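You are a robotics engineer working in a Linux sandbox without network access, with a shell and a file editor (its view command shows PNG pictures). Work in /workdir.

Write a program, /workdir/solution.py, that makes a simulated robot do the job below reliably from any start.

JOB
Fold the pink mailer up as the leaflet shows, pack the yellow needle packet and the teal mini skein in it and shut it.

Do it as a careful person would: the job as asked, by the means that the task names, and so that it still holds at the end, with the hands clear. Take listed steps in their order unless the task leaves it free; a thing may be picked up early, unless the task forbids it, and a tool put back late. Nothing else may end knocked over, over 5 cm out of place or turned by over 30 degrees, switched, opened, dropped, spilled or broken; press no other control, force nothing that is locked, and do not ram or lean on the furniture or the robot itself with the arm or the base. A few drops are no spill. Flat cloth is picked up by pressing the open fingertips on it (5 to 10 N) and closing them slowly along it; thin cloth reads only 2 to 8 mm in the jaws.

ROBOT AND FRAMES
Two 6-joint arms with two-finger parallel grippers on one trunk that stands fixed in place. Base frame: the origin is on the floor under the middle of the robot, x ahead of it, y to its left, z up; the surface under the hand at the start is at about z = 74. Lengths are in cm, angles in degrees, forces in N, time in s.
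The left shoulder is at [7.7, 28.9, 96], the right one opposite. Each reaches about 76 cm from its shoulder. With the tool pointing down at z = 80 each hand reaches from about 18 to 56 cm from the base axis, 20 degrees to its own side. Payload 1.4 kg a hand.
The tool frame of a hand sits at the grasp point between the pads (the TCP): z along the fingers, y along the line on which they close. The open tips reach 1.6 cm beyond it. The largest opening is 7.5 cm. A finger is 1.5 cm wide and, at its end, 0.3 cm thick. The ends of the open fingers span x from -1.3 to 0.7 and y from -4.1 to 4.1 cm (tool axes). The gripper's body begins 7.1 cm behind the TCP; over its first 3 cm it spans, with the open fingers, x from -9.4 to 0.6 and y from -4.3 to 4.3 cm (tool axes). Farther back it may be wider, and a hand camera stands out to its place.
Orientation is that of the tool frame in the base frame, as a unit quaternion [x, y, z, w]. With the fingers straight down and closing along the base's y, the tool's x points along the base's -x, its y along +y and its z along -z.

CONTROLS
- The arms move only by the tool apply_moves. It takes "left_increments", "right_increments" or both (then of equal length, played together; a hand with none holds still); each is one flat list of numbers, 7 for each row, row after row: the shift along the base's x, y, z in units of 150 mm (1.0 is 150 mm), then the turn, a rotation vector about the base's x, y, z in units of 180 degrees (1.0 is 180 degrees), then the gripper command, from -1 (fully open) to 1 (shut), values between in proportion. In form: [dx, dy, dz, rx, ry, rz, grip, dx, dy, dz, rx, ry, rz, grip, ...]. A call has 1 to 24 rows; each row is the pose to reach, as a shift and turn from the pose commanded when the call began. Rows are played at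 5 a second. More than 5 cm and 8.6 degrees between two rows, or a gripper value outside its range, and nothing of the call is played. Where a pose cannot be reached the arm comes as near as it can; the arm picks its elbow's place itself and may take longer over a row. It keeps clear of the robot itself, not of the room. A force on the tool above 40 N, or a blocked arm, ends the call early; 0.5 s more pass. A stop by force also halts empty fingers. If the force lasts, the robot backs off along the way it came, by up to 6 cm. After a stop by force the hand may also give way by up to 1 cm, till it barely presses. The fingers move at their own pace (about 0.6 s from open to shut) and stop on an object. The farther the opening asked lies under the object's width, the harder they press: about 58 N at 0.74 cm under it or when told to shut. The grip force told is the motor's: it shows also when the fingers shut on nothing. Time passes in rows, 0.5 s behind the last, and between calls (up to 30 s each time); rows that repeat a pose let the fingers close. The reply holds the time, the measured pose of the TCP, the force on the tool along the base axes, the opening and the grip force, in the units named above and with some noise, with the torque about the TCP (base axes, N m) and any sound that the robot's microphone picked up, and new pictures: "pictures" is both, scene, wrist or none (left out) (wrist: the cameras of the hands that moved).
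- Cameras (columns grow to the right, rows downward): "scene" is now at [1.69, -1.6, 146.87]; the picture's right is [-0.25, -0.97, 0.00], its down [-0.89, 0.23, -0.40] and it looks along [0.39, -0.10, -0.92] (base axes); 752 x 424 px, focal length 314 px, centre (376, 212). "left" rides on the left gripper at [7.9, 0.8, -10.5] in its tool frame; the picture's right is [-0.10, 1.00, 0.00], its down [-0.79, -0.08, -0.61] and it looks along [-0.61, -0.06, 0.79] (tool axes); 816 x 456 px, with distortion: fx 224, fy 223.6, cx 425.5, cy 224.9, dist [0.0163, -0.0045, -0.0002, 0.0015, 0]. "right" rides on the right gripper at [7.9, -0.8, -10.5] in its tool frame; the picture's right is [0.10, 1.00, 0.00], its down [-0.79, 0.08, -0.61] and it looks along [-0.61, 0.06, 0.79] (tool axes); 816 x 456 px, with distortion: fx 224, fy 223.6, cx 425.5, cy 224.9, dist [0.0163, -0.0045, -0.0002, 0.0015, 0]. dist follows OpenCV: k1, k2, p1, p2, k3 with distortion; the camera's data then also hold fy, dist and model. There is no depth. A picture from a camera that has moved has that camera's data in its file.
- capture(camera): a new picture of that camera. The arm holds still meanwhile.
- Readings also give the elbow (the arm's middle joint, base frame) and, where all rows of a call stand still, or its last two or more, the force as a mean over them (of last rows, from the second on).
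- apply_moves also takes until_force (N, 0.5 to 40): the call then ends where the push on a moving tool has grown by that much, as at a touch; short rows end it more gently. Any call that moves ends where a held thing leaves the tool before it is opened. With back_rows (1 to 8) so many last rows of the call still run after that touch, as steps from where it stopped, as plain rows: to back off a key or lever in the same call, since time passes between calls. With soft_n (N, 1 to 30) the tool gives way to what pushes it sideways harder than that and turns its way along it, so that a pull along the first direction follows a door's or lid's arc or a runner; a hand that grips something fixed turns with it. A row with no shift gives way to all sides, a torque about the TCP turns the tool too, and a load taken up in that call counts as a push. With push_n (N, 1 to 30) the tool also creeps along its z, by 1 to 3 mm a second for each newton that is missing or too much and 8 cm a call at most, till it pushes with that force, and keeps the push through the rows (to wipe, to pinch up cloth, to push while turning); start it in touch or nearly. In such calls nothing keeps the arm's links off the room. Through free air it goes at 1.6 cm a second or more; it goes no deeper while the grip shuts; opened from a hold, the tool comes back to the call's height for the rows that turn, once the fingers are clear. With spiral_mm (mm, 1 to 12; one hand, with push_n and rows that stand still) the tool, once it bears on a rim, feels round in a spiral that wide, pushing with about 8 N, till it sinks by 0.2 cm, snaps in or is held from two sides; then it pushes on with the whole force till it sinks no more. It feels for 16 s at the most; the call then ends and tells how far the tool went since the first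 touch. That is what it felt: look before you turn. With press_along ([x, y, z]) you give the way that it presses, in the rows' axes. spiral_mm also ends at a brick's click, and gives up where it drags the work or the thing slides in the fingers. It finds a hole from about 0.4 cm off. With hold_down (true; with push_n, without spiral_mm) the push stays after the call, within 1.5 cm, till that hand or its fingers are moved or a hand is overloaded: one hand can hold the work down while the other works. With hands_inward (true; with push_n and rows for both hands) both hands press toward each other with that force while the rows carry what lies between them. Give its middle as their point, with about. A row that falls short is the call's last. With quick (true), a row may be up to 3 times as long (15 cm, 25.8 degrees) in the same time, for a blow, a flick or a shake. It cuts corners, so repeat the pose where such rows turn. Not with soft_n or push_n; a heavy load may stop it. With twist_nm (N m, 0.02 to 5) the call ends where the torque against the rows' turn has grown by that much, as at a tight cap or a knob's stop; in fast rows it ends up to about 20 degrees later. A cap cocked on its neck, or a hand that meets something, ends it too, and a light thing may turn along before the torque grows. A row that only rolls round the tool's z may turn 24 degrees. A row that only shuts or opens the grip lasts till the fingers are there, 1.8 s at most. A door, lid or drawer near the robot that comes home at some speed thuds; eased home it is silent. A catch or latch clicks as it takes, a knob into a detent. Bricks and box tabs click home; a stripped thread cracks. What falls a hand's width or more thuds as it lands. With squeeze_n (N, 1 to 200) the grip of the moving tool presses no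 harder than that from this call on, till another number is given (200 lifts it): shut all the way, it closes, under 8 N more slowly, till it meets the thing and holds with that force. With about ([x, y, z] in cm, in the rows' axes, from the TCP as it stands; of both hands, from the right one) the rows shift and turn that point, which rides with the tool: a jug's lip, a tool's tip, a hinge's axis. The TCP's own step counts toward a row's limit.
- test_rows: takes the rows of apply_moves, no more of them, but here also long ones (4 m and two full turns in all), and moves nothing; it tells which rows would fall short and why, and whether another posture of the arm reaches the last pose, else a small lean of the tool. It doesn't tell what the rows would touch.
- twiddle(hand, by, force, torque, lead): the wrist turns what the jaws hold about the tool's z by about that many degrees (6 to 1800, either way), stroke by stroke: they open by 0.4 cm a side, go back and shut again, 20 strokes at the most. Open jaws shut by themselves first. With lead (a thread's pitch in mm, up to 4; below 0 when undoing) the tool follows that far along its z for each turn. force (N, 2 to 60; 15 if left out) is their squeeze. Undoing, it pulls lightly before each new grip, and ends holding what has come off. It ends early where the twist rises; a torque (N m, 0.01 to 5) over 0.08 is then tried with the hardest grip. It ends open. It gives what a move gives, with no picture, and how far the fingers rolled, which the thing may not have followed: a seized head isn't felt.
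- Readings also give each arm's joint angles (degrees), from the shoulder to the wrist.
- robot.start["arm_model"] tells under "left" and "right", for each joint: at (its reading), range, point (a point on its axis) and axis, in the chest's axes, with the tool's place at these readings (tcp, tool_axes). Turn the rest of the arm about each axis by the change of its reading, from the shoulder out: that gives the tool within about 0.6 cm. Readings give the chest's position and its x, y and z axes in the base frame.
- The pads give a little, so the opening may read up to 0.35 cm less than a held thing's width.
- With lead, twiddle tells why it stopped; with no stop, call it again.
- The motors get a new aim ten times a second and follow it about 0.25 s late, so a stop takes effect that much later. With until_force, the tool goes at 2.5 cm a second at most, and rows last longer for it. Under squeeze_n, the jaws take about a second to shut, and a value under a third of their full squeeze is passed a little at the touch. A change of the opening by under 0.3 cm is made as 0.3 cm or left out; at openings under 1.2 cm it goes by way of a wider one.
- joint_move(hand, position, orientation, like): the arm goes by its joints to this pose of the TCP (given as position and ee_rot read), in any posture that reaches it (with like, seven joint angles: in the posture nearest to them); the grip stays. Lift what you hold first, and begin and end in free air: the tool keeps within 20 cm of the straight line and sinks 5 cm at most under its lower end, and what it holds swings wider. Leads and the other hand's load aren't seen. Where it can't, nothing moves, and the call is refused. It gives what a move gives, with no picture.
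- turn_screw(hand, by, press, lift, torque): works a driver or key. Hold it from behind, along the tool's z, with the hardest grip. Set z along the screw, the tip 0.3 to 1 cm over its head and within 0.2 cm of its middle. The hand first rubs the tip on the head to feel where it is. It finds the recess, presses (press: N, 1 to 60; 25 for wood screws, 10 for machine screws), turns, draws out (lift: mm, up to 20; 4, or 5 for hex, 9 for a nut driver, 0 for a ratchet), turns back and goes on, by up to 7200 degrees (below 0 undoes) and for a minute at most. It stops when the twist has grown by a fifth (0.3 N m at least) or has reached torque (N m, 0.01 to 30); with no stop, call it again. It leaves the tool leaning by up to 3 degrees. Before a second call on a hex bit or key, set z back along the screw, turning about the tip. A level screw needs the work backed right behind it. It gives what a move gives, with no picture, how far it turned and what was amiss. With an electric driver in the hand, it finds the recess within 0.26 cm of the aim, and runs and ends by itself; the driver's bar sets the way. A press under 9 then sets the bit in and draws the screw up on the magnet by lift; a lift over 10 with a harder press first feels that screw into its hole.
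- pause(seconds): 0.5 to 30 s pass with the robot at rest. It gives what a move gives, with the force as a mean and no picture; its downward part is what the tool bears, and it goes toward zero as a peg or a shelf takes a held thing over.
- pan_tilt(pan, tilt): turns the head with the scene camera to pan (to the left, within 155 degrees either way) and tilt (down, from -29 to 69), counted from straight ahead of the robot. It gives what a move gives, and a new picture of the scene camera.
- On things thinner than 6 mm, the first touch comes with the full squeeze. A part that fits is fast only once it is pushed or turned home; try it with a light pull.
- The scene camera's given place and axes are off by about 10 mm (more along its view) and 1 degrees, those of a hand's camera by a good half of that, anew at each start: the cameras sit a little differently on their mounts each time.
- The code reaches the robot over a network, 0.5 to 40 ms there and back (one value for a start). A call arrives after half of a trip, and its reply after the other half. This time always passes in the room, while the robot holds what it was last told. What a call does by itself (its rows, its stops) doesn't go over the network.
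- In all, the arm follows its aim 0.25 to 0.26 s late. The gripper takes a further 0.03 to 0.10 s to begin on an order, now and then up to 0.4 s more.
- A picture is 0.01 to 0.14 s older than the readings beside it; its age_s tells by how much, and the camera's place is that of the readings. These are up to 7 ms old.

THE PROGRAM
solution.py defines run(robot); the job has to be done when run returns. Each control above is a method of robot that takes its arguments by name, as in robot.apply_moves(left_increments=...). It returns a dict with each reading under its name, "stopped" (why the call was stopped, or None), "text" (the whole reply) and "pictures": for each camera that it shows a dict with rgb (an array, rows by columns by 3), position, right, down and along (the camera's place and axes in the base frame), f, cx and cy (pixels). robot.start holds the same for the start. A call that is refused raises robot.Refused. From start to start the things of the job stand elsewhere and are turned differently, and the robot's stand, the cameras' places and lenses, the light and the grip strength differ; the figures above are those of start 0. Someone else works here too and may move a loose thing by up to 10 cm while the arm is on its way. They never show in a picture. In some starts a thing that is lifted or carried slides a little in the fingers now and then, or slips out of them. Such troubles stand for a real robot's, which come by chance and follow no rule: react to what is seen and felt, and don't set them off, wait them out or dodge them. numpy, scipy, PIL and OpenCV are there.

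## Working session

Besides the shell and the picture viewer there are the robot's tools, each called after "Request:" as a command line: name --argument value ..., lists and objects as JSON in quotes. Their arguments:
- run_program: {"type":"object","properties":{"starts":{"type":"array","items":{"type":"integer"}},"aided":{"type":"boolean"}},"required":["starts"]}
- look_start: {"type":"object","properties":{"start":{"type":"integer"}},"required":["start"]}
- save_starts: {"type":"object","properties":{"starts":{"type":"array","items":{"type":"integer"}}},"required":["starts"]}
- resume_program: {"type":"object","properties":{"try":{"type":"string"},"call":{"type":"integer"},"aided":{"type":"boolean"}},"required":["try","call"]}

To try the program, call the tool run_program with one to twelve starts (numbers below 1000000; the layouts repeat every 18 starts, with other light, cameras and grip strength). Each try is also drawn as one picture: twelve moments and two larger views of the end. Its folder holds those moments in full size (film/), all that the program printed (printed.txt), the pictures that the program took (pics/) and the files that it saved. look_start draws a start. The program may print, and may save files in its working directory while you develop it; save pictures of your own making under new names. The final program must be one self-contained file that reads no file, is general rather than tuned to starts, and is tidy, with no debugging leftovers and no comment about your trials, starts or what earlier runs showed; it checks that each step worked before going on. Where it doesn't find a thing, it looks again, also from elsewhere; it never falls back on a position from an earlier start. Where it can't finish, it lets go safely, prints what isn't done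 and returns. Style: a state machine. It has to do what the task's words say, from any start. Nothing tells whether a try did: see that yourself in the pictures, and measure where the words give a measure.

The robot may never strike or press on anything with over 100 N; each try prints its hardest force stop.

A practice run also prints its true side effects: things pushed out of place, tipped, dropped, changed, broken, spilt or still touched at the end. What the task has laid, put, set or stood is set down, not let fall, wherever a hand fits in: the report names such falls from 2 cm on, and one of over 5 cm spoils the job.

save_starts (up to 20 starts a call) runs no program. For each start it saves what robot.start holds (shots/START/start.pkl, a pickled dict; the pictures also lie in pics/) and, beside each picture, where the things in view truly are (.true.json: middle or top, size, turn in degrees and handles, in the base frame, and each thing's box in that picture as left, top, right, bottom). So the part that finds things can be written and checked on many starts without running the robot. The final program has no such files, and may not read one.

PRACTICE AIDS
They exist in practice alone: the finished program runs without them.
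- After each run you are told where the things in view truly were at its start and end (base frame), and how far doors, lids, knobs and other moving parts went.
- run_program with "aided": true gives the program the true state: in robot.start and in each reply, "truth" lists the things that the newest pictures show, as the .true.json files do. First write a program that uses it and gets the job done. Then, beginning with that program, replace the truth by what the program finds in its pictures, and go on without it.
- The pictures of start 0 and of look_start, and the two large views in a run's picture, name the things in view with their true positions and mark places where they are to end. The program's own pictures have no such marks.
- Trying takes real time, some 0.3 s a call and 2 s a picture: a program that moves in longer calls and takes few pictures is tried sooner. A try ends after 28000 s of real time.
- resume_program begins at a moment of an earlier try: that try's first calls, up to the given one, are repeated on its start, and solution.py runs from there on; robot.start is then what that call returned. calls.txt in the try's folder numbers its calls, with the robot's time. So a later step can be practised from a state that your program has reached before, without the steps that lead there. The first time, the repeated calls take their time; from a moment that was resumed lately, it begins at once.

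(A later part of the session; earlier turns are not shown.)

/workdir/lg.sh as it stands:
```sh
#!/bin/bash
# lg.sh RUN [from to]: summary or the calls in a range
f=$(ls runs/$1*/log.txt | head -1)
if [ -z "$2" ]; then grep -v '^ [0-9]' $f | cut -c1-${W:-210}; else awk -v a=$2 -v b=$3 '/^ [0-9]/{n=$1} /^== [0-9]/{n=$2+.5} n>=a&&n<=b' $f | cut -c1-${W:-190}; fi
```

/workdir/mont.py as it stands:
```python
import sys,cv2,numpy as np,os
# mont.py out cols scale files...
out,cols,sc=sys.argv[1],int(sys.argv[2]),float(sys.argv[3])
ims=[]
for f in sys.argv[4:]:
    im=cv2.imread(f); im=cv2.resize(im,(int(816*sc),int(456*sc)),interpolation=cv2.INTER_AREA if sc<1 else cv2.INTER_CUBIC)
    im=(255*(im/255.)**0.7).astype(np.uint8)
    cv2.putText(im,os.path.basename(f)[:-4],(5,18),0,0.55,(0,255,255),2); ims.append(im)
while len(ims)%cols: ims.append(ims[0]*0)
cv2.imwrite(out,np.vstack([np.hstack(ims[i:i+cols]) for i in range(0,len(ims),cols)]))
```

```bash
cd /workdir; sed -n 1,360p job.py
```

```text
from lib3 import *

# ---------------------------------------------------------------- the job
# Points and attitudes are written for the right hand; Rig.on mirrors them for the left.

SQUARE = -90.
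WALLS_X, TRAY_X = 44.5, 36.5
HINGE = np.array([0, 5.9, 6.455])
PALM = np.array([.4, 0, -7.])
HAND_CORNERS = np.array([[x, y, z] for x, z in ((.6, -6.3), (-9.4, -6.3), (-9.4, -9.5), (10.4, -10.4), (10.4, -13.3))
                         for y in ((-1.5, 1.5) if x > 1 else (-4.3, 4.3))])


def cos_sin(degrees):
    return np.cos(np.radians(degrees)), np.sin(np.radians(degrees))


def side_wall_point(angles, distance):
    """u, v, z of a point on the inner side wall, this far from its crease, and the wall's direction there."""
    point, direction = np.array([9.33, 0, CARD / 2]), 0
    for angle, length in zip(angles, (6.3, .7, distance)):
        direction += angle
        point = point + length * np.insert(cos_sin(direction), 1, 0)
    return point, direction


def plan_mask(polygons, margin):
    """What these polygons cover from above, with a margin in cm, on the grid PLAN_X, PLAN_Y."""
    mask = np.zeros(PLAN_X.shape, np.uint8)
    for polygon in polygons:
        cv2.fillPoly(mask, [np.round(2 * (polygon[:, 1::-1] - [PLAN_Y[0, 0], PLAN_X[0, 0]])).astype(np.int32)], 1)
    return cv2.dilate(mask, cv2.getStructuringElement(cv2.MORPH_ELLIPSE, (int(4 * margin) + 1,) * 2)) > 0


class Job(Rig):
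    """State machine. Each state does one step; then the robot looks, and what it sees decides the next state."""

    def __init__(self, robot):
        super().__init__(robot)
        self.items, self.locked, self.tries = {}, set(), {}
        self.outcomes, self.exits, self.clicks = [{}], {}, 0
        self.table, self.flat_x, self.near_edge = None, None, None

    def call(self, control, **arguments):
        reply = super().call(control, **arguments)
        self.clicks += reply['text'].count('click')
        return reply

    # ------------------------------------------------------------ state machine

    def run(self):
        state = self.next_state()
        while state:
            self.tries[state] = self.tries.get(state, 0) + 1
            if self.tries[state] > (9 if state == ('align',) else 5):
                return print('Not done: gave up at the step', *state)
            self.step(state)
            state = self.next_state()
        print('Done: the mailer is folded, packed and shut.')

    def step(self, state):
        self.outcomes = [{}]
        try:
            getattr(self, state[0])(*state[1:])
        except Trouble as trouble:
            print(*state, 'was cut short:', trouble)
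            self.back_off()
        self.withdraw()
        if self.table is not None:
            self.review()

    def next_state(self):
        angle, tried = self.belief.angle, lambda *state: self.tries.get(state, 0)
        if self.table is None:
            return 'explore',
        if not tried('calibrate'):
            return 'calibrate',
        if len(self.locked) == 2 and angle('lid') > 84 and all(map(self.is_packed, ITEMS)):
            return None
        for name in ITEMS:
            if name not in self.items:
                return 'search', name
            if not self.is_packed(name) and self.is_in_the_way(name):
                return 'park', name
        if angle('back') < 20:
            return ('lift_back',) if self.stands_at(self.flat_x, 1.3, 3) else ('align',)
        if not self.locked:
            if angle('back') < 62 or angle('front') < 30 and not self.stands_at(WALLS_X, 3, 8):
                return 'set_back',
            if angle('front') < 62:
                return 'raise_front',
        if len(self.locked) < 2:
            if not self.stands_at(WALLS_X + 1, 4, 9):
                return 'shift', WALLS_X
            sides = [side for side in ('right', 'left') if side not in self.locked]
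            for side in sides:
                if min(angle(side + ' back ear'), angle(side + ' front ear')) < 60:
                    return 'fold_ears', side
            if not tried('square_up'):
                return 'square_up',
            return 'roll_side', sides[0]
        if angle('flap') < 45:
            return 'bend_flap',
        for side in ('right', 'left'):
            if angle(side + ' wing') < 87:
                return 'bend_wing', side
        if not self.stands_at(TRAY_X, 2, 6):
            return 'shift', TRAY_X
        for name in ITEMS:
            if not self.is_packed(name):
                return 'pack', name
        return 'shut',

    def stands_at(self, x, within, within_yaw):
        pose = self.belief.x[Belief.POSE]
        return abs(pose[0] - x) < within and abs(pose[1]) < 1.5 * within and abs(wrap(pose[5] - SQUARE)) < within_yaw

    def foresee(self, *outcomes):
        """Notes how the step may leave the panels; it may also leave them as they are."""
        self.outcomes = [*outcomes, {panel: self.belief.angle(panel) for panel in outcomes[0]}]

    # ------------------------------------------------------------ looking

    def lookout(self, side):
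        """A pose beside the mailer from which the hand's camera sees all of it."""
        x, y = self.belief.frame()[0][:2]
        R = turn(2, SQUARE) @ attitude(10, 20, 10)
        R = R if side == 'right' else R * np.outer([1, -1, 1], [1, -1, 1])
        tip = [np.clip(x, 34, 47) - 5, np.clip(y, -10, 10) + 19 * SIGN[side], TABLE + 14]
        return Pose(tip - R @ TIP, R, 7.5)

    def move_aside(self):
        self.move(squeeze=200, **{side: Pose([28, 40 * s, 102], DOWN, 7.5) for side, s in SIGN.items()})

    def back_off(self):
        """Eases off, loosens the grip and draws back each hand that has no way out of its own."""
        for side, arm in self.arms.items():
            if side not in self.exits:
                now = self.pose(side).moved(width=min(7.5, self.reading[side + '_grip_width'] + 1.5))
                try:
                    self.move(step=1.5, squeeze=200, **{side: [now, now.moved([0, 0, 3] - 5 * now.R[:, 2])]})
                except Trouble as trouble:
                    print('Could not draw back:', trouble)

    def withdraw(self):
        """Takes the working hand away from the mailer, then the one that holds it."""
        for side in sorted(SIGN, key=lambda side: side in self.exits):
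            for path in self.exits.pop(side, []) + [self.lookout(side)]:
                try:
                    self.move(step=1.5 if isinstance(path, list) else 3, squeeze=200, **{side: path})
                except Trouble as trouble:
                    print('Could not withdraw:', trouble)
        for side in SIGN:
            self.get_in_step(side)

    def review(self):
        """Finds out where the mailer and the items are and how the panels stand."""
        belief = self.belief
        views = [self.view(camera) for camera in ('scene', 'left', 'right')]
        belief.unsettle(1.5)
        belief.choose(views, self.outcomes)
        if belief.misfit(views[0]) > .12:
            belief.locate(views[0])
            belief.choose(views, self.outcomes)
        belief.update(views, (12, 8, 5, 3, 3))
        for name in ITEMS:
            place = find_item(name, [(views[0], *belief.camera(views[0]))])
            if place is not None:
                self.items[name] = place

    def glance(self, side):
        """Looks again just before a touch, through the hand's own camera."""
        view = self.view(side)
        if self.belief.misfit(view) > .12:
            raise Trouble('the mailer is no longer where it was')
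        self.belief.loosen(.2, .5)
        self.belief.update([view])

    def explore(self):
        """Finds the blank, and how much of the table is free."""
        self.move_aside()
        pan, tilt = ((0, 60), (0, 50), (20, 60), (-20, 60), (0, 68))[self.tries['explore',] - 1]
        self.call('pan_tilt', pan=pan, tilt=tilt)
        view = self.view('scene')
        self.belief.locate(view)
        self.belief.choose([view], [{}])
        if self.belief.misfit(view) > .12:
            raise Trouble('the blank is not in view')
        seen = view.plan(np.any(list(view.colours.values()), 0), *self.belief.camera(view)) > .5
        seen = cv2.morphologyEx(seen.astype('u1'), cv2.MORPH_CLOSE, np.ones((5, 5), 'u1'))
        seen = cv2.morphologyEx(seen, cv2.MORPH_OPEN, np.ones((9, 9), 'u1'))
        outline = max(cv2.findContours(seen, cv2.RETR_EXTERNAL, cv2.CHAIN_APPROX_SIMPLE)[0], key=cv2.contourArea)
        self.table = cv2.fillPoly(np.zeros_like(seen), [cv2.convexHull(outline)], 1) > 0
        ahead, strip = PLAN_X[:, 0], abs(PLAN_Y[0]) < 13
        self.near_edge = ahead[self.table[:, strip].all(1).argmax()]
        far = np.append(ahead[(ahead > 56) & (seen[:, strip].mean(1) < .85)], 90)[0]
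        self.flat_x = float(np.clip(max(far - 32, self.near_edge + 5), 30.5, 34))

    def calibrate(self):
        """Looks at the flat blank from many sides to learn how far hands and cameras are from their readings."""
        belief, views = self.belief, []
        x, y = belief.frame()[0][:2]
        middle = np.array([np.clip(x, 37, 42), np.clip(y, -6, 6), TABLE])
        for side, s in SIGN.items():
            own = []
            for u, v, z, yaw, inward, ahead in ((10, -3, 13, 20, 0, 0), (9, 1, 8, 80, 15, 0), (6, 3, 7, 40, 35, 10),
                                                (6, 0, 8, -10, 30, 0), (9, 0, 7, 0, -10, 20), (12, 3, 18, 90, 40, -5)):
                R = turn(2, SQUARE) @ attitude(yaw, inward, ahead) * np.outer([1, -s, 1], [1, -s, 1])
                self.move(**{side: Pose(middle + [v, s * u, z] - R @ TIP, R, 7.5)})
                own.append(self.view(side))
            self.move(**{side: self.lookout(side)})
            belief.learn_finger_ends(own)
            views += own
        views.append(self.view('scene'))
        belief.loosen(1, 2)
        before = belief.x.copy(), belief.cov.copy()
        for view in views[::-1]:
            belief.update([view], (12, 8, 5, 3, 3), belief.aim_camera(view))
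        start, (belief.x, belief.cov) = belief.x, before
        belief.x, belief.cov, _ = belief.fit(views, (8, 5, 3, 3), start)

    # ------------------------------------------------------------ the items

    def is_packed(self, name):
        origin, frame = self.belief.frame()
        u, v = (self.items[name][:2] - origin[:2]) @ frame[:2, :2] if name in self.items else (99, 99)
        return len(self.locked) == 2 and abs(u) < 8 and abs(v) < 5.3

    def work_area(self):
        """Where the mailer and the hands will pass, on the grid PLAN_X, PLAN_Y."""
        area = (abs(PLAN_Y) < 28) | (abs(PLAN_Y) < 35) & (PLAN_X > 42)
        if self.belief.angle('back') < 20:
            now, trial = self.belief.x[Belief.POSE], self.belief.x.copy()
            for part in np.linspace(0, 1, 13):
                trial[Belief.POSE] = now + part * ([self.flat_x, 0, *now[2:5], SQUARE] - now)
                area |= plan_mask(self.belief.polygons(trial), 1.5)
        return area

    def is_in_the_way(self, name):
        if self.choose_grasp(name, packing=True) is None:
            return True
        return len(self.locked) < 2 and np.any(self.work_area() & plan_mask(item_faces(name, self.items[name]), 0))

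    def is_clear(self, side, pose):
        """Whether the arm reaches this pose with room to spare, clear of the robot's stand and the mailer."""
        q = self.joints_for(side, pose)
        corners = pose.p + HAND_CORNERS @ pose.R.T
        if joint_margin(q) < 4 or q[2] < 28 or np.any((corners[:, 0] < 17.5) & (corners[:, 2] < 87)):
            return False
        origin, frame = self.belief.frame()
        rim = rim_points(np.zeros(3), self.belief.x[Belief.ANGLES])[1]
        x, y, z = ((origin + rim[rim[:, 2] > 1] @ frame.T - pose.p) @ pose.R).T
        return not np.any((abs(y) < 6) & (z < 2.5) & (x > np.maximum(1.3 * z - 3.5, -10.5)) & (x < np.where(z < -9, 11.5, 1.5)))

    def item_pose(self, place, tilt, height, width):
        R = turn(2, place[2]) @ tilt
        return Pose([place[0], place[1], TABLE + height] - R @ TIP, R, width)

    def choose_grasp(self, name, packing=False):
        """The hand, and its orientation relative to the item, that suit best; None if there are none."""
        place, options = self.items[name], []
        side = 'left' if place[1] > 0 else 'right'
        for flip in (0, 180):
            for lean in (32,) if packing else (15, 0, 32, -15, 45, -32):
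                for sway in (0,) if packing else (0, 10, -10, 20, -20, 30, -30):
                    tilt = turn(2, flip) @ turn(0, sway) @ turn(1, -lean) @ DOWN
                    if all(self.is_clear(side, self.item_pose(place, tilt, height, 6.5)) for height in (.8, 7)):
                        options.append((abs(lean - 15) + 5 * abs(sway) + abs(wrap(place[2] + flip)) / 4, flip, tilt))
        return (side, *min(options, key=lambda option: option[0])[1:]) if options else None

    def take(self, name, packing=False):
        """Grips the item where it lies."""
        grasp = self.choose_grasp(name, packing)
        if grasp is None:
            raise Trouble(f'no hand gets at the {name}')
        side, flip, tilt = grasp
        place = self.items.pop(name)
        self.move(**{side: self.item_pose(place, tilt, 7, 6.5)})
        view = self.view(side)
        found = find_item(name, [(view, *self.belief.camera(view))])
        if found is not None:
            self.items[name] = found.copy()
            found[2] = place[2] + wrap(2 * (found[2] - place[2])) / 2
        if found is None or np.hypot(*(found - place)[:2]) > 3 or abs(found[2] - place[2]) > 20:
            raise Trouble(f'the {name} is no longer where it was')
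        self.move(step=1.5, **{side: [self.item_pose(found, tilt, height, 6.5) for height in (4, .8)]})
        self.move(squeeze=18, **{side: self.item_pose(found, tilt, .8, 0)})
        if not 1.2 < self.reading[side + '_grip_width'] < 4.5:
            raise Trouble(f'the {name} is not in the jaws')
        del self.items[name]
        self.move(step=1.5, carrying=True, **{side: self.item_pose(found, tilt, 2.3, 0)})
        return side, flip, tilt

    def search(self, name):
        """Looks for an item that is not in view, with the arms out of the way and then from the hands."""
        attempt = self.tries['search', name] - 1
        self.move(**{side: Pose([(28, 20, 36)[attempt % 3], (40, 48, 24)[attempt % 3] * s, 102], DOWN, 7.5)
                     for side, s in SIGN.items()})
        views = [self.view(camera) for camera in ('scene', 'left', 'right')]
        place = find_item(name, [(view, *self.belief.camera(view)) for view in views])
        if place is not None:
            self.items[name], self.tries['search', name] = place, 0

    def park(self, name):
        """Sets the item down beside the work, where it is easy to take again."""
        s = 1 if self.items[name][1] > 0 else -1
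        taken = ~self.table | self.work_area()
        for other in set(self.items) - {name}:
            taken |= plan_mask(item_faces(other, self.items[other]), 5)
        crowded = cv2.blur(taken.astype('f4'), (13, 23))
        cost = np.hypot(2 * (PLAN_X - 35), PLAN_Y - 37 * s) + 300 * crowded + 100 * (PLAN_X < 34)
        x, y = PLAN_X.flat[cost.argmin()], PLAN_Y.flat[cost.argmin()]
        side, flip, tilt = self.take(name)
        spot = (x, y, -flip)
        self.move(step=2, carrying=True, **{side: self.item_pose(spot, tilt, 2.3, 0)})
        self.move(step=.7, carrying=True, **{side: self.item_pose(spot, tilt, .8, 0)})
        self.move(squeeze=200, **{side: self.item_pose(spot, tilt, .8, 6.5)})
        self.move(**{side: self.item_pose(spot, tilt, 8, 6.5)})
        self.items[name] = np.array([x, y, 0.])

    def pack(self, name):
        """Carries the item over the side wall and lays it on the tray's floor."""
        side = self.take(name, packing=True)[0]
        origin, frame = self.belief.frame()
        u, opening = 3., self.reading[side + '_grip_width'] + 1.8
        for other in filter(self.is_packed, self.items):
            u = 3. * SIGN[side] * np.sign((self.items[other][:2] - origin[:2]) @ frame[:2, 0])

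        def at(u, v, z, width=0.):
            return self.on(side, (u, v, z), attitude(0, 0, 32), width)

        self.move(step=2, carrying=True, **{side: [at(18, -2, 2.3), at(17, -2, 6), at(15, -3.5, 8.5), at(u, -3.5, 8.5),
                                                   at(u, -.6, 8.2), at(u, .4, 7)]})
        self.move(step=1, carrying=True, **{side: at(u, .4, 1.1)})
        self.move(squeeze=200, **{side: at(u, .4, 1.1, opening)})
        self.move(**{side: [at(u, -1, 6, opening), at(u, -3.5, 10, opening), at(14, -3.5, 12, opening)]})

    # ------------------------------------------------------------ holding and moving the mailer

    def align(self):
        """One stroke that drags the flat blank toward its working place, under two fingertips."""
        now = self.belief.x[Belief.POSE][[0, 1, 5]]
        way = np.array([self.flat_x, 0, SQUARE]) - now
        way *= min(1, 38 / max(abs(way[2]), 1))
        spots = np.array([(u, v, 0) for u in np.arange(-20, 21, 2.5) for v in np.arange(-10, 28, 2.5)])
        room = cv2.erode(PANEL_MASKS.any(0).astype('u1'), np.ones((31, 31), 'u1'))
        spots = spots[room[(10 * spots[:, 1] + 150).astype(int), (10 * spots[:, 0] + 250).astype(int)] > 0]
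        tracks = np.array([spots @ turn(2, yaw).T + [x, y, TABLE + CARD] for x, y, yaw in
                           now + np.outer(np.linspace(0, 1, 7), way)])
        x, y = tracks[..., 0], tracks[..., 1]
        strain = np.maximum(max(29, self.near_edge + 2) - x, x - 45).max(0).clip(0)
        apart = (y[:, :, None] - y[:, None, :]).min(0)
        worth = -abs(apart - 26) - 4 * (strain[:, None] + strain) - .3 * abs(y[3][:, None] + y[3])
        chosen = dict(zip(SIGN, np.unravel_index(worth.argmax(), worth.shape)))

        def press(side, k, height=0., force=(0, 0, 0)):
            point = tracks[k, chosen[side]]
            R = turn(1, -np.interp(point[0], (36, 52), (0, 28))) @ turn(0, -10 * SIGN[side]) @ DOWN
            return Pose(point + [0, 0, height] - R @ TIP, R, 0, force)
```

```bash
cd /workdir; sed -n 361,692p job.py
```

```text
        def pull(side, k):
            return 6 * (.5 * unit(tracks[k, chosen[side]] - tracks[k - 1, chosen[side]]) - [0, 0, 1])

        self.move(**{side: [press(side, 0, 8), press(side, 0, 3)] for side in SIGN})
        self.glance('right')
        self.move(step=.7, **{side: [press(side, 0, .2), press(side, 0, 0, (0, 0, -6))] for side in SIGN})
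        self.move(step=1, **{side: [press(side, k, 0, pull(side, k)) for k in range(1, 7)] for side in SIGN})
        self.move(step=1, **{side: press(side, 6, 0, pull(side, 6) - 3 * self.miss(side) * [1, 1, 0]) for side in SIGN})
        self.belief.place(*now + way, 1, 3)
        self.move(step=1, **{side: [press(side, 6, .3), press(side, 6, 5)] for side in SIGN})

    def hold_base(self, side, u, v, R=attitude(90, 35, 2), force=10):
        """Pins the base to the table with the shut fingers."""
        way = [self.on(side, point, R, 0) for point in ((u + 5, -1, 11), (u, -1, 4), (u, v, 2), (u, v, .4))]
        self.move(**{side: way[:3]})
        self.exits[side] = [way[:0:-1], way[0]]
        self.move(step=.7, **{side: [way[3], self.on(side, (u, v, .2), R, 0, (0, 0, -force))]})

    def hold_tray(self, side, x):
        """Grips the front wall, slides the tray to this distance from the robot and presses it down."""
        def at(width, z=3.2, force=0):
            return self.on(side, (2.6, -5.9, z), attitude(90, 42, 0), width, (0, 0, -force))

        self.move(**{side: at(4, 10)})
        self.glance(side)
        self.move(step=1.5, **{side: at(4)})
        self.move(squeeze=200, **{side: at(0)})
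        if not self.stands_at(x, 1, 3):
            self.belief.place(x, 0, SQUARE, .4, 1.5)
            self.move(step=1.5, **{side: at(0)})
        self.exits[side] = [[at(0), at(4)], at(4, 10)]
        self.move(**{side: at(0, force=10)})

    def shift(self, x):
        self.hold_tray('left', x)

    def feel_table(self, side, pose, tip=TIP):
        """The height at which this fingertip just clears the table."""
        self.move(step=.6, **{side: [pose, pose.moved(force=(0, 0, -4))]})
        now = self.pose(side)
        return (now.p + now.R @ (tip * [1, -SIGN[side], 1]))[2] - TABLE + .2

    def pinch_up(self, side, crease, away, length, R, finger, top, squeeze=14, press=23, behind=.7):
        """Lifts a flat panel's edge: one finger pins the card behind the crease, the other closes on the edge."""
        away = np.array([*away, 0.])
        anchor, axis = np.array([*crease, .2]) - behind * away, np.cross(away, [0, 0, 1])

        def at(angle, width=None, force=0, height=0):
            edge = length * np.array(cos_sin(angle)) + [behind, -CARD]
            tilted = spin(axis * np.degrees(np.arctan2(edge[1], edge[0]))) @ R
            tip = fingertip(finger, width or np.linalg.norm(edge) - .15)
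            return self.on(side, anchor + [0, 0, height], tilted, width or 3, (0, 0, -force), tip)

        self.move(**{side: [at(0, 7.5, height=8), at(0, 7.5, height=2.5)]})
        self.glance(side)
        self.move(step=.5, **{side: [at(0, 7.5), at(0, 7.5, 8)]})
        self.move(squeeze=squeeze, **{side: at(0, force=press)})
        self.move(step=.4, **{side: [at(angle, force=press) for angle in np.linspace(0, top, 7)[1:]]})
        self.wait(12)
        pose = self.arms[side].aim
        self.move(squeeze=200, **{side: pose.moved(width=7.5)})
        self.move(**{side: pose.moved((0, 0, 4), 7.5)})

    # ------------------------------------------------------------ back and front wall

    def lift_back(self):
        """Slides a finger under the lid's right wing and swings lid and back wall up by it."""
        self.foresee({'back': 45, 'lid': 1, 'right wing': 13}, {'back': 0, 'lid': 0, 'right wing': 10})
        lower = fingertip(-1, 7.5)

        def flat(u, z):
            return self.on('right', (u, 18.5, z), attitude(0, 66), 7.5, tip=lower)

        def swung(angle, u=11, force=2.3):
            c, s = cos_sin(angle)
            return self.on('right', (u, 5.9 + 13 * c, 13 * s), attitude(0, 66, angle / 2), 7.5,
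                           (0, -force * s, force * c), lower)

        self.pinch_up('right', (8.2, 19), (1, 0), 5.48, attitude(0, 0, 28), 1, 35, behind=.9)
        self.move(right=flat(17, 4))
        self.hold_base('left', 0, 0, attitude(75, 15, 22), 14)
        floor = self.feel_table('right', flat(15.5, .6), lower)
        self.move(step=.7, right=[flat(15, floor), flat(11.2, floor)])
        self.move(step=1.5, right=[swung(angle) for angle in range(10, 96, 17)])
        self.wait(5)
        self.move(step=1.5, right=[swung(80, force=0), swung(60, force=0), swung(42, force=0), swung(42, 18, 0)])

    def set_back(self):
        """Takes the back wall by its ear, draws the blank away from the robot and overfolds the wall."""
        self.foresee({'back': 82, 'lid': 0, 'right back ear': 0}, {'back': 55, 'lid': 0, 'right back ear': 0})
        now = self.belief.angle('back')

        def at(angle, lean=None, width=0, out=0, force=0):
            R, (c, s) = attitude(-90, 30, (lean or angle) - 90), cos_sin(angle)
            return self.on('right', [12.2, 5.9 + 3.5 * c, .15 + 3.5 * s] - out * R[:, 2], R, width, (0, 0, -force))

        lean = max(now, 68)
        self.move(right=[self.on('right', (24, 6, 13), attitude(-10, 35, 5), 5), at(now, lean, 5, 8)])
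        self.glance('right')
        self.move(step=1, right=at(now, lean, 5))
        self.move(squeeze=200, right=at(max(now, 55), lean))
        self.move(right=at(max(now, 72)))
        self.belief.place(WALLS_X, 0, SQUARE, 1, 3)
        self.move(step=1, right=at(85))
        self.move(step=1, right=[at(angle, force=2) for angle in (100, 120, 135, 143)])
        self.wait(15)
        self.move(step=1, right=[at(angle) for angle in (120, 100, 82)])
        self.move(right=[at(82, width=4), at(82, width=4, out=8), self.on('right', (24, 2, 13), attitude(-30, 25, 5))])

    def raise_front(self):
        """Slides a finger under the front wall's edge and overfolds the wall."""
        self.foresee({'front': 84}, {'front': 45}, {'front': 9})
        now = self.belief.angle('front')

        def at(angle, force, gap=0):
            ahead, inward = np.interp(angle, (10, 50), (38, 45)), np.interp(angle, (20, 110), (8, 38))
            depth, width = np.interp(angle, (50, 100), (.7, 1.1)), np.interp(angle, (60, 130), (2.2, 1.3))
            (c, s), (along, up) = cos_sin(angle), cos_sin(max(angle, 90 - ahead))
            normal = np.array([0, up, along])
            point = [6, -5.9 - 6.26 * c + depth * along - gap, .15 + 6.26 * s - depth * up] - .3 * normal
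            point[2] = max(point[2], floor)
            return self.on('right', point, attitude(90, inward, ahead), width, force * normal, fingertip(1, width))

        def holder(push):
            return self.on('left', (-3, 2, .2), attitude(90, 35, 2), 0, (0, -push, -10))

        floor, start = .7, max(now, 9)
        if now < 14:
            self.move(right=self.on('right', (10, -8, 10), attitude(60, 20), 7.5))
            self.pinch_up('right', (6, -5.9), (0, -1), 6.26, attitude(90, 25), -1, 28, 19, 25, .75)
        self.move(right=at(9, 0, 1).moved((0, 0, 3 + start / 10), 2.2))
        self.hold_base('left', -3, 2)
        floor = self.feel_table('right', at(9, 0, 1), fingertip(1, 2.2))
        self.move(step=.7, right=at(9, 0, 1))
        self.move(step=.5, right=at(9, 3), left=holder(1))
        self.move(step=.8, right=[at(angle, 5.5) for angle in (13, 20, *range(30, 141, 10))], left=holder(2))
        self.wait(15)
        self.move(step=1, right=[at(angle, 0) for angle in range(140, 59, -20)], left=holder(0))
        self.move(right=self.arms['right'].aim.moved((-1, 0, 3)))

    # ------------------------------------------------------------ ears and side walls

    def fold_ears(self, side):
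        """Pushes the two ears of one side round from behind, well past the right angle."""
        ears = {1: side + ' back ear', -1: side + ' front ear'}
        walls = {wall: min(self.belief.angle(wall), 76) for wall in ('front', 'back')}
        self.foresee(*({ears[1]: back, ears[-1]: front, **walls} for back, front in ((85, 85), (85, 0), (0, 85))))

        def at(end, angle, force=0, shift=(0, 0, 0)):
            c, s = cos_sin(angle)
            ahead = np.interp(angle, (0, 140), (0, 25) if end > 0 else (22, -8))
            inward = np.interp(angle, (0, 60), (40, 30)) if end > 0 else 30
            point = np.add([9 + 4.3 * c + .5 * s, end * (6.3 - 4.3 * s + .5 * c), 2.6], shift)
            return self.on(side, point, attitude(-75, inward, ahead), 0, (-force * s, -force * c * end, 0))

        self.hold_base(OTHER[side], 2, 0)
        for end, ear in ears.items():
            if self.belief.angle(ear) > 60:
                continue
            if end > 0:
                self.move(**{side: [at(end, -26, shift=(8, -4, 7)), at(end, -26, shift=(5, 0, 1))]})
            else:
                self.move(**{side: at(end, -16, shift=(0, 0, 6))})
            self.move(step=1.5, **{side: at(end, -26 if end > 0 else -16)})
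            self.move(step=.8, **{side: [at(end, angle, 2) for angle in (15, 30, 45, 60, 75, 90, 110, 125, 143)]})
            self.wait(10)
            self.move(step=1.2, **{side: [at(end, angle) for angle in (120, 100, 80, 55)]})
            self.move(**{side: at(end, 55, shift=(2, 0, 6))})

    def square_up(self):
        """Pulls back and front wall upright by two ears, so that the side walls will roll over the ears."""
        self.foresee({'back': 84, 'front': 84})
        grips = {side: (end, self.belief.angle(wall), self.belief.angle(f'{side} {wall} ear'))
                 for side, end, wall in (('left', 1, 'back'), ('right', -1, 'front'))}

        def at(side, width, upright, out=0, force=0):
            end, wall, ear = grips[side]
            tilt, ear = turn(0, 0 if upright else end * (wall - 90)), 90 if upright else ear
            R, (c, s) = tilt @ turn(2, end * (90 - ear)) @ attitude(0, 0, 42 if end > 0 else 20), cos_sin(ear)
            point = [0, end * 5.9, .15] + tilt @ [9 + 3.4 * c, -end * 3.4 * s, 3.2] - out * R[:, 2]
            return self.on(side, point, R, width, (0, 0, -force))

        self.move(**{side: at(side, 3.5, False, 7) for side in SIGN})
        self.move(step=1.2, **{side: at(side, 3.5, False) for side in SIGN})
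        self.move(squeeze=200, **{side: at(side, 0, False) for side in SIGN})
        self.move(step=.5, **{side: at(side, 0, True, force=5) for side in SIGN})
        self.wait(5)
        self.move(**{side: [at(side, 3, True), at(side, 3, True, 7)] for side in SIGN})

    def roll_side(self, side):
        """Scoops up the side panels, rolls them over the ears and presses the tabs into their slots."""
        panels = [side + ' outer', side + ' top', side + ' inner']
        self.foresee(*(dict(zip(panels, angles)) for angles in ((90, 88, 92), (50, 40, 45), (0, 5, 5))))

        def scoop(outer, bend, gap=0., force=0., depth=.9):
            point, direction = side_wall_point((outer, bend / 2, bend / 2), 6.07)
            c, s = cos_sin(max(direction, 51))
            point += [gap - depth * c + .45 * s, -.5, -depth * s - .45 * c]
            point[2] = max(point[2], floor)
            return self.on(side, point, attitude(0, 52), 0, (-force * s, 0, force * c))

        def roll(angles, distance, inward, ahead, width, v=-.5, force=2.5):
            point, direction = side_wall_point(angles, distance)
            c, s = cos_sin(direction)
            return self.on(side, point + [.35 * s, v, -.35 * c], turn(1, inward) @ attitude(0, 0, ahead), width,
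                           (-force * s, 0, force * c), fingertip(1, width))

        floor = .8
        self.pinch_up(side, (16.33, -2), (1, 0), 6.07, attitude(0, 0, 28), 1, 36, press=22, behind=.5)
        self.move(**{side: scoop(0, 12, 1.2).moved((0, 0, 4), 0)})
        self.hold_base(OTHER[side], 3, 0)
        floor = self.feel_table(side, scoop(0, 12, 1.2))
        self.move(step=.5, **{side: [scoop(0, 8, 1), scoop(0, 10, 0, 1), scoop(5, 22, 0, 1.5), scoop(15, 26, 0, 1.5)]})
        self.move(step=.8, **{side: [
            scoop(25, 28, 0, 1.5, 1.1), roll((40, 14, 14), 4.8, 50, 10, 0, force=1.5),
            roll((55, 8, 20), 4.6, 48, 20, 3.5), roll((70, 8, 20), 4.3, 46, 25, 7.5),
            roll((90, 10, 22), 3.8, 45, 28, 7.5), roll((90, 22, 32), 3.4, 42, 30, 7.5),
            roll((90, 40, 38), 3.2, 36, 30, 7.5), roll((90, 58, 44), 3.2, 26, 30, 6.4),
            roll((90, 70, 56), 3.4, 12, 32, 5, 0), roll((90, 75, 76), 3.8, 0, 38, 3.4, 1.2)]})
        self.press_tabs(side)

    def press_tabs(self, side):
        """Presses on the wall's top with the palm while the jaws swing the inner wall home, till both tabs click."""
        def palm(width, force=0, height=0):
            u = min(9.65 - width / 2, 9)
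            return self.on(side, (u, -3.3, top + height), attitude(0, 0, 48), width, (0, 0, -force), PALM)

        def bear(width, wanted, seconds, squeeze=200):
            nonlocal top
            for _ in range(3):
                excess = self.reading[side + '_force'][2] - wanted
                top += np.clip(excess / 28, -.45, .6)
                self.move(step=.3, squeeze=squeeze, **{side: palm(width, 5)})
                if abs(self.reading[side + '_force'][2] - wanted) < 4:
                    break
            self.wait(seconds)

        top, self.clicks = 7, 0
        self.move(step=1, squeeze=200, **{side: palm(3.7, 0, .9)})
        self.move(step=.5, **{side: [palm(3.7, 0, .4), palm(3.7, 5)]})
        bear(3.5, 21, 6)
        for wanted in (24, 28, 31):
            bear(2.4, 6, .5)
            bear(0, 6, .5, 12)
            bear(0, wanted, 4, 12)
            if self.clicks < 2:
                bear(1.3, wanted, 3)
            if self.clicks >= 2:
                self.locked.add(side)
                self.outcomes = [{'back': 88, 'front': 88}]
                for panel in ('outer', 'top', 'inner', 'back ear', 'front ear'):
                    self.belief.expect(f'{side} {panel}', 90, .02)
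                break
        self.move(step=1, **{side: [palm(2.6, 5), palm(2.6, 0, 1)]})
        self.move(**{side: palm(2.6, 0, 7)})

    # ------------------------------------------------------------ the lid

    def lid_lean(self):
        return self.belief.angle('back') + self.belief.angle('lid') - 90

    def bend_flap(self):
        """Takes the tuck flap by its corner and creases it, leaning the lid back to make room for the hand."""
        self.foresee({'flap': 62, 'lid': -10}, {'flap': 25, 'lid': -5})

        def at(lid, flap, width=0., out=0):
            tilt = turn(0, lid + flap)
            R = tilt @ attitude(90, 55, 0)
            return self.on('right', HINGE + turn(0, lid) @ [0, 0, 11.43] + tilt @ [5, 0, 1.6] - out * R[:, 2], R, width)

        self.hold_tray('left', TRAY_X)
        lid, flap = self.lid_lean(), self.belief.angle('flap')
        self.move(right=[self.on('right', (19, 2, 20), attitude(60, 35, 0), 3.5), at(lid, flap, 3.5, 6)])
        self.glance('right')
        self.move(step=1.5, right=at(lid, flap, 3.5))
        self.move(squeeze=200, right=at(lid, flap))
        self.move(step=1.5, right=[at(lid + part * (-35 - lid), flap + part * (115 - flap))
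                                   for part in np.linspace(.1, 1, 10)])
        self.wait(3)
        self.move(step=1.5, right=[at(-15, 90), at(-5, 75), at(0, 62)])
        self.move(right=[at(0, 60, 3), at(0, 60, 3, 8), self.on('right', (19, 0, 20), attitude(60, 35, 0))])

    def bend_wing(self, side):
        """Pushes a wing round from behind, well past the right angle."""
        self.foresee({side + ' wing': 91, 'lid': -10}, {side + ' wing': 55, 'lid': -10})

        def at(angle, force=0, out=0):
            (c, s), tilt = cos_sin(angle), turn(0, self.lid_lean() - 1)
            point, R = np.array([8.2 + 4.1 * c + .3 * s, .3 * c - 4.1 * s, 4.3]), tilt @ attitude(90, 72, 0)
            width = 5.5 if angle < 100 else np.interp(angle, (100, 125), (.8, 0)) - point[1]
            return self.on(side, HINGE + tilt @ point - out * R[:, 2], R, width, (-force * s, -force * max(c, 0), 0),
                           fingertip(-1, width))

        self.hold_tray(OTHER[side], TRAY_X)
        self.move(**{side: [self.on(side, (21, 6, 14), attitude(90, 55, 0), 5.5), at(-22, out=5)]})
        self.glance(side)
        self.move(step=1.5, **{side: at(-22)})
        self.move(step=.8, **{side: [at(angle, 3) for angle in (*range(5, 160, 10), 160)]})
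        self.wait(5 + 8 * self.tries['bend_wing', side])
        self.move(step=1.5, **{side: [at(angle) for angle in (140, 120, 100, 80)]})
        self.move(**{side: at(80, out=8)})

    def shut(self):
        """Pinches flap and lid between two fingertips, swings the flap in behind the front wall, presses the lid home."""
        self.foresee({'lid': 91, 'flap': 88}, {'lid': 45, 'flap': 72}, {'lid': 15, 'flap': 70})

        def fork(lid, flap, width=None, force=3, height=0.):
            pitch = np.interp(lid, (-10, 0, 10, 20, 30, 40, 69), (-5, -18, -18, -15, -3, 10, 40))
            normal, crease = turn(0, lid)[:, 1], HINGE + turn(0, lid) @ [0, 0, 11.43]
            point = crease + turn(0, lid + flap) @ [0, CARD / 2, 4.4]
            width = width or ((crease - point) @ normal + CARD / 2) / (turn(0, pitch)[:, 1] @ normal)
            return self.on('right', point + [0, 0, height], attitude(90, 38, pitch), width, (0, 0, -force),
                           TIP + [0, width / 2, 0])

        def press(lid, ahead, width, force):
            return self.on('right', HINGE + turn(0, lid) @ [0, CARD / 2, 7], attitude(90, 38, ahead), width,
                           (0, 0, -force), TIP - [0, width / 2, 0])

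        lid, flap = self.lid_lean(), self.belief.angle('flap')
        self.move(right=[self.on('right', (14, 2, 24), attitude(70, 30, 0), 7), fork(lid, flap, 7, 0, 2.5)])
        self.glance('right')
        self.move(step=.6, right=[fork(lid, flap, 7, 0), fork(lid + 3, (flap + 98) / 2, 7, 2), fork(lid + 7, 98, 7)])
        self.move(step=.6, right=[fork(lid + 10, 102)] + [
            fork(angle, np.interp(angle, (10, 20, 40, 50), (104, 108, 118, 120)))
            for angle in (10, 20, 30, 40, 50, 58, 64, 69) if angle > lid + 14])
        self.move(step=.6, right=[press(69, 22, 5.2, 3), press(71, 8, 7.5, 4), press(78, 5, 7.5, 5), press(88, 5, 7.5, 5)])
        self.wait(12)
        self.move(step=1, right=press(90, 5, 7.5, 0).moved((0, 0, 5)))


def run(robot):
    Job(robot).run()
```

```bash
cd /workdir; ./lg.sh 059 338 380; ls runs/059*/ runs/059*/film | head -60
```

```text
== 338 bend_wing right [ 36.2   0.1 -90. ] front=90 back=91 lid=-9 flap=63 RW=22 t=682
 339 hold_tray:5 L[-2.6 -5.9 10.1] e[0. 0. 0.1] f[-1 -1 -1] w4.0 
 glance err[0.2 0.1 0.4] front=88/90 lid=-6/-9
 342 hold_tray:7 L[-2.9 -6.4 2.9] e[-0.3 -0.5 -0.3] f[0 0 0] w4.0 
 343 hold_tray:8 L[-2.6 -6.2 3. ] e[-0. -0.3 -0.2] f[-1 -1 0] w0.2 
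 344 hold_tray:13 L[-2.8 -6.2 2.9] e[-0.2 -0.3 -0.3] f[-1 0 5] w0.2 
 345 bend_wing:12 R[16.9 8.6 11.8] e[0.3 0.1 -0.2] f[-1 -2 1] w5.7 
 glance err[0.2 0. 0.3] lid=-7/-9
 348 bend_wing:14 R[12.1 8.1 10.2] e[0.2 -0.3 -0.2] f[1 1 -1] w5.7 
 349 bend_wing:15 R[4.5 4. 11.3] e[0. -0.9 0.3] f[0 -1 2] w1.9 back=89 lid=-15 RW=143 
 350 bend_wing:15 R[4.3 4.4 11.1] e[-0.1 -0.5 0.1] f[1 -2 1] w1.6 RW=147 
 351 bend_wing:16 RW=148 
 352 bend_wing:17 R[9.1 2.9 11.4] e[-0.1 0.3 0.1] f[0 0 -1] w5.5 lid=-12 RW=89 
 353 bend_wing:18 R[16.9 3.5 13.6] e[0.1 0.6 -0.1] f[-1 -2 -1] w5.5 
 354 withdraw:5 R[18.7 -4.7 14. ] e[-0.3 0.4 0. ] f[0 -1 0] w7.5 
 355 withdraw:5 L[-2.8 -5.8 3.1] e[-0.1 -0.1 -0.1] f[1 1 0] w4.0 
 356 withdraw:5 L[-2.2 -5.2 10.4] e[0.5 0.5 0.4] f[0 0 0] w4.0 
 357 withdraw:5 L[-19. -4.7 14. ] e[0. 0.2 -0. ] f[0 -1 -1] w7.5 
 review err[0.2 0.1 0. ] front=88/90 packet[ 1. -0.7 -3. ] skein[ 0.8 -0.1 -5. ]
== 361 bend_wing left [ 36.   0. -90.] front=90 back=89 lid=-12 flap=63 RW=89 t=729
 362 hold_tray:5 R[2.7 -5.8 10.1] e[0.1 0.1 0.1] f[1 -2 0] w4.0 
 glance err[ 0.1 -0. 0.2] front=88/90
 365 hold_tray:7 R[2.8 -6.2 3. ] e[0.2 -0.3 -0.2] f[0 0 1] w4.0 
 366 hold_tray:8 R[2.7 -6. 3.1] e[0.1 -0.1 -0.1] f[2 0 4] w0.2 
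 367 hold_tray:13 R[2.7 -6.1 3. ] e[0.1 -0.2 -0.2] f[-1 1 12] w0.2 
 368 bend_wing:12 L[-16.9 9.1 11.5] e[-0.2 -0. -0.2] f[0 -2 0] w5.4 
 glance err[-0. -0.1 -0. ] front=88/90
 371 bend_wing:14 L[-11.9 8.3 10. ] e[-0. -0.4 -0.2] f[-1 1 -1] w5.4 
 372 bend_wing:15 L[-4.8 5.8 11.9] e[-0.4 0.4 0.9] f[-13 -3 15] w2.1 [35.7 -0.6 -93. ] front=91 lid=6 LW=20 
 373 bend_wing:15 L[-4.8 7. 12.4] e[-0.4 1.6 1.4] f[-5 -2 2] w1.6 [35.7 -0.7 -94. ] lid=-2 LW=14 stopped in row 1 (left hand): the held thing left the tool; the comman
 374 bend_wing:15 L[-4.6 6.6 12.2] e[-0.1 1.3 1.1] f[-16 2 17] w1.6 R[3.1 -6.2 2.9] e[0.6 -0.5 -0.3] f[8 -4 25] w0.2 
 375 bend_wing:16 
 376 bend_wing:17 L[-9. 3.9 11.6] e[0.2 0.8 -0. ] f[1 0 1] w5.5 [35. 0.2 -88. ] lid=10 LW=21 
 377 bend_wing:18 L[-16.6 4.3 13.7] e[0.2 0.6 -0.3] f[0 -2 0] w5.5 back=91 lid=2 
 378 withdraw:5 L[-18.6 -5.1 13.9] e[0.4 -0.1 -0.1] f[-1 -2 0] w7.5 
 379 withdraw:5 R[2.4 -5.9 3.2] e[-0.1 -0.2 -0. ] f[0 0 1] w4.0 
 380 withdraw:5 R[2.1 -5.4 10.3] e[-0.4 0.2 0.3] f[0 0 -1] w4.0 
runs/059_start6/:
calls.txt
ck199.pkl
ck252.pkl
ck314.pkl
ck338.pkl
ck361.pkl
data.pkl
film
film.png
log.txt
pics
printed.txt
solution.py

runs/059_start6/film:
00_404s.png
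01_451s.png
02_477s.png
03_512s.png
04_539s.png
05_602s.png
06_636s.png
07_677s.png
08_682s.png
09_729s.png
10_769s.png
11_782s.png
```

```bash
cd /workdir; ./lg.sh 059 252 314
```

```text
== 252 roll_side left [ 45.8   0.  -89. ] front=88 back=87 lid=-2 RW=22 LFE=84 LBE=86 t=512
 253 pinch_up:11 L[-15.9 -2.7 2.5] e[-0. -0.7 -0.2] f[-1 0 1] w7.5 
 glance err[0. 0.1 0.7] LBE=89/86
 256 pinch_up:13 L[-16.1 -2.4 0.1] e[-0.3 -0.4 -0.1] f[3 -6 26] w7.5 
 257 pinch_up:14 L[-16.4 -3. -0.2] e[-0.6 -1. -0.4] f[-3 -1 27] w6.7 
 258 pinch_up:15 L[-16.1 -2.5 0.1] e[-0.2 -0.5 -0.1] f[0 -1 22] w6.5 LFE=86 LT=5 LI=31 
 259 pinch_up:16 LT=3 LI=34 
 260 pinch_up:18 L[-17.1 -2.4 0.7] e[-1.3 -0.4 0.5] f[-2 -2 8] w7.4 [45.8 -0.1 -88. ] t1 LFE=84 LO=-2 LT=-5 LI=6 
 261 pinch_up:19 L[-16. -1.5 4.5] e[-0.2 0.5 0.3] f[0 0 0] w7.5 [45.9 -0.3 -89. ] LO=0 LT=-1 LI=12 
 262 roll_side:20 L[-23.4 -0.4 4.7] e[-0.2 0.1 -0.1] f[1 -2 1] w0.0 
 263 hold_base:3 R[2.8 -0.3 2.1] e[-0.2 -0.3 0.1] f[1 -2 1] w0.0 [45.9 -0.3 -88. ] t4 
 264 hold_base:5 R[2.9 -0.5 0.2] e[-0.1 -0.5 -0. ] f[2 0 18] w0.0 lid=-6 
 265 feel_table:2 L[-23.6 -0.1 0.3] e[-0.3 0.4 -0.5] f[1 0 1] w0.0 
 266 roll_side:23 L[-20.2 -0.8 5.1] e[0.2 -0.3 0. ] f[-2 2 -1] w0.0 LO=11 LT=7 LI=26 
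 267 roll_side:24 L[-6.9 -0.7 6.3] e[-0.4 -1.9 2.8] f[0 -1 3] w6.8 LFE=90 LBE=90 LO=90 LT=48 LI=43 
 268 roll_side:24 L[-6.4 0.5 3.1] e[0.2 -0.7 -0.3] f[1 -3 1] w3.4 LO=89 LT=98 LI=52 
 269 press_tabs:17 L[-7.7 -3.6 7.7] e[0.1 -0.3 -0.2] f[0 -2 2] w3.7 LI=54 tab[562 86]
 270 press_tabs:18 L[-7.7 -3.5 7. ] e[0.1 -0.2 -0. ] f[-1 -4 12] w3.7 LI=56 tab[582 74]
 271 bear:5 L[-7.9 -3.5 6.8] e[0. -0.2 0.2] f[-1 -10 20] w3.4 LI=58 tab[604 63]
 272 bear:8 tab[603 63]
 273 bear:5 L[-8.3 -3.3 7.2] e[0.2 -0. 0. ] f[-1 -3 4] w2.3 LT=86 LI=79 stopped in row 3 (left hand): the held thing left the tool; the comman | tab[701 39]
 274 bear:5 L[-8.3 -3.3 7.2] e[0.1 -0. 0. ] f[0 0 2] w2.2 R[2.9 -0.4 0.2] e[-0.1 -0.4 -0. ] f[3 0 18] w0.0 LT=85 LI=81 tab[708 39]
 275 bear:5 L[-8.4 -3.3 7. ] e[0.1 -0. 0. ] f[-1 -2 14] w2.2 tab[709 39]
 276 bear:5 L[-8.3 -3.3 7.2] e[0.1 0. -0.1] f[0 0 1] w2.2 tab[710 39]
 278 bear:5 L[-8.6 -3.3 7.2] e[0.4 0. 0. ] f[5 2 3] w2.1 LT=83 LI=84 tab[722 38]
 280 bear:5 L[-8.7 -3.3 7. ] e[0.3 -0. 0.3] f[2 -3 18] w2.0 tab[723 38]
 281 bear:5 L[-8.7 -3.3 6.9] e[0.3 -0. 0.4] f[-1 -7 24] w2.0 tab[722 39]
 282 bear:8 tab[723 38]
 283 bear:5 L[-8.8 -3.1 7.3] e[0.2 0.2 0.8] f[-2 -5 11] w1.3 LO=90 LT=69 LI=107 stopped in row 3 (left hand): the held thing left the tool; the comman | tab[821 37]
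 284 bear:5 L[-8.9 -3.1 6.9] e[0.1 0.2 0.4] f[-6 -16 31] w1.3 R[2.8 -0.3 0.1] e[-0.2 -0.3 -0.1] f[4 -3 18] w0.0 tab[821 36]
 285 bear:5 L[-8.9 -3.1 7.1] e[0.1 0.2 0.4] f[-2 -6 16] w1.3 [46.3 -0.3 -89. ] tab[821 37]
 286 bear:5 L[-8.9 -3.1 6.8] e[0.1 0.2 0.3] f[-6 -16 31] w1.3 tab[822 36]
 287 bear:8 tab[822 36]
 288 bear:5 L[-8.3 -2.9 7.3] e[0.2 0.4 0.2] f[0 2 4] w2.4 tab[823 37]
 290 bear:5 L[-8.8 -2.9 7.3] e[0.2 0.4 0.2] f[0 0 10] w1.2 LT=69 LI=107 tab[824 37]
 292 bear:5 L[-8.8 -2.9 7. ] e[0.2 0.4 0.4] f[-4 -9 25] w1.2 tab[826 36]
 293 bear:8 tab[829 36]
 294 bear:5 L[-8.8 -2.9 7. ] e[0.2 0.4 0.5] f[-3 -9 25] w1.4 tab[845 35]
 295 bear:8 tab[845 35]
 296 bear:5 L[-8.2 -2.9 7.3] e[0.3 0.4 0.2] f[0 3 3] w2.4 tab[844 36]
 298 bear:5 L[-8.8 -2.9 7.3] e[0.2 0.4 0.2] f[1 1 5] w0.9 LT=72 tab[869 32]
 300 bear:5 L[-8.9 -3. 7. ] e[0.1 0.3 0.4] f[-2 -6 22] w0.9 LT=73 LI=107 tab[868 31]
 301 bear:5 L[-8.9 -2.9 6.9] e[0.1 0.4 0.5] f[-3 -14 30] w0.9 LT=80 LI=100 heard: click, click | tab[868 22]
 302 bear:8 tab[868 22]
 303 press_tabs:32 L[-8.4 -3.2 7.2] e[-0. 0.1 -0.1] f[1 1 -1] w2.6 LT=90 LI=89 tab[856 11]
 304 press_tabs:33 L[-8.1 -3.1 13.2] e[0.2 0.2 -0.1] f[0 -1 -1] w2.6 tab[856 11]
 305 withdraw:5 L[-19.4 -4.2 13.6] e[-0.3 0.2 -0.4] f[0 -2 0] w7.5 
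 306 withdraw:5 R[3.2 -1.1 3.5] e[0.2 -0.1 -0.5] f[-1 2 0] w0.0 [46.9 -0.5 -87. ] back=89 lid=-2 
 307 withdraw:5 R[8.1 -0.5 10.8] e[0.1 0.5 -0.2] f[0 0 0] w0.0 
 308 withdraw:5 R[19. -6. 13.6] e[0.1 -0.4 -0.4] f[0 2 0] w7.5 
 309 get_in_step:5 
 310 get_in_step:5 
 review err[0.2 0.1 0.3] 
```

```bash
cd /workdir; python3 mont.py v/a.png 2 0.8 runs/059_start6/film/09_729s.png runs/059_start6/film/10_769s.png; grep -n "def wing" -A32 exp/p1.py | head -90
```

```text
186:def wing_pose(g,h,om,f=0,out=0,r=4.1,s=4.3,inw=72,w=None):
187-    c,sn=np.cos(np.radians(om)),np.sin(np.radians(om)); off=.3
188-    p=A([8.2+r*c+off*sn,-r*sn+off*c,s]); T=turn(0,g.lam); R=T@attitude(90,inw,0)
189-    w=w or (5.5 if om<100 else -p[1]+np.interp(om,(100,125),(.8,0))); p=HINGE+T@p
190-    return g.on(h,p-out*R[:,2],R,w,(-f*sn,-f*max(c,0),0),fingertip(-1,w))
191-def bend_wing(g,h,top=160,wait=10):
192-    n=h[0].upper()+'W'; g.lam=g.truth['lid']['now']-1
193-    g.move(**{h:[g.on(h,(21,6,14),attitude(90,55,0),5.5),wing_pose(g,h,-22,out=5)]}); g.lg('beside wing')
194-    g.move(step=1.5,**{h:wing_pose(g,h,-22)}); g.lg('behind wing')
195-    for a in (25,55,85,115,140,top):
196-        g.move(step=.8,**{h:[wing_pose(g,h,x,3) for x in (a-20,a-10,a)]}); g.lg(f'w{a} {g.reading[h+"_grip_width"]}',ang={n:a})
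197-    g.call('pause',seconds=wait); g.lg('held')
198-    g.move(step=1.5,**{h:[wing_pose(g,h,x) for x in (140,120,100,80)]}); g.lg('back',ang={n:90})
199-    g.move(**{h:wing_pose(g,h,80,out=8)}); g.lg('out')
200-def move_tray(g,h,x,y,yaw):
201-    R=attitude(90,15,10); P=lambda w,z=3.2:g.on(h,(3.5,-5.9-.18*(z-4),z),R,w)
202-    g.move(**{h:P(4,10)}); g.move(step=1.5,**{h:P(4)}); g.move(squeeze=200,**{h:P(0)}); g.lg('tray gripped')
203-    g.belief.place(x,y,yaw,.5,1); g.move(step=1.5,**{h:P(0)}); g.move(**{h:P(4)}); g.move(**{h:P(4,10)}); g.lg('tray moved')
204-def tray_pose(g,h,w,z=3.2,f=(0,0,0)): return g.on(h,(2.6,-5.9,z),attitude(90,INW,0),w,f)
205-def grip_tray(g,h):
206-    g.move(**{h:tray_pose(g,h,4,10)}); g.move(step=1.5,**{h:tray_pose(g,h,4)}); g.move(squeeze=200,**{h:tray_pose(g,h,0)}); g.lg('tray gripped')
207-def release_tray(g,h):
208-    g.move(**{h:tray_pose(g,h,0)}); g.move(**{h:tray_pose(g,h,4)}); g.move(**{h:[tray_pose(g,h,4,10),park(g,h,7.5)]})
209-INW=42
210-def pack(g,h,name,u=2.6,squeeze=12):
211-    t=g.truth[name]; s=SIGN[h]; R=lambda a:turn(2,a)@turn(1,-32)@DOWN; wd=t['size'][1]+2.2
212-    a=(t['yaw']+90)%180-90; P=lambda z,w:Pose(A([*t['centre'][:2],TABLE+z])-R(a)@TIP,R(a),w); Q=lambda uu,v,z,w:g.on(h,(uu,v,z),attitude(0,0,32),w)
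213-    g.move(**{h:P(8,6.5)}); g.move(step=1.5,**{h:P(.8,6.5)}); g.move(squeeze=squeeze,**{h:P(.8,0)}); print('   grip',g.reading[h+'_grip_width'],g.reading[h+'_gripper_force'])
214-    ok=g.move(step=2,**{h:[P(2.5,0),Q(19,-5,2.5,0),Q(17,-5,8.5,0)]}); g.lg('carried')
215-    if not ok: g.move(**{h:park(g,h,6.5)}); g.view('scene'); return pack(g,h,name,u,squeeze)
216-    g.move(step=2,**{h:[Q(u,-4,8.5,0),Q(u,.3,8.3,0)]}); g.lg('over'); g.move(step=1,**{h:Q(u,.4,1.15,0)}); g.lg('down')
217-    g.move(squeeze=200,**{h:Q(u,.4,1.15,wd)}); g.lg('opened'); g.move(**{h:[Q(u,-1,6,wd),Q(u,-4,10,wd),park(g,h)]})
218-def lid_points(lam,phi,d=4.4,e=4.4):
```

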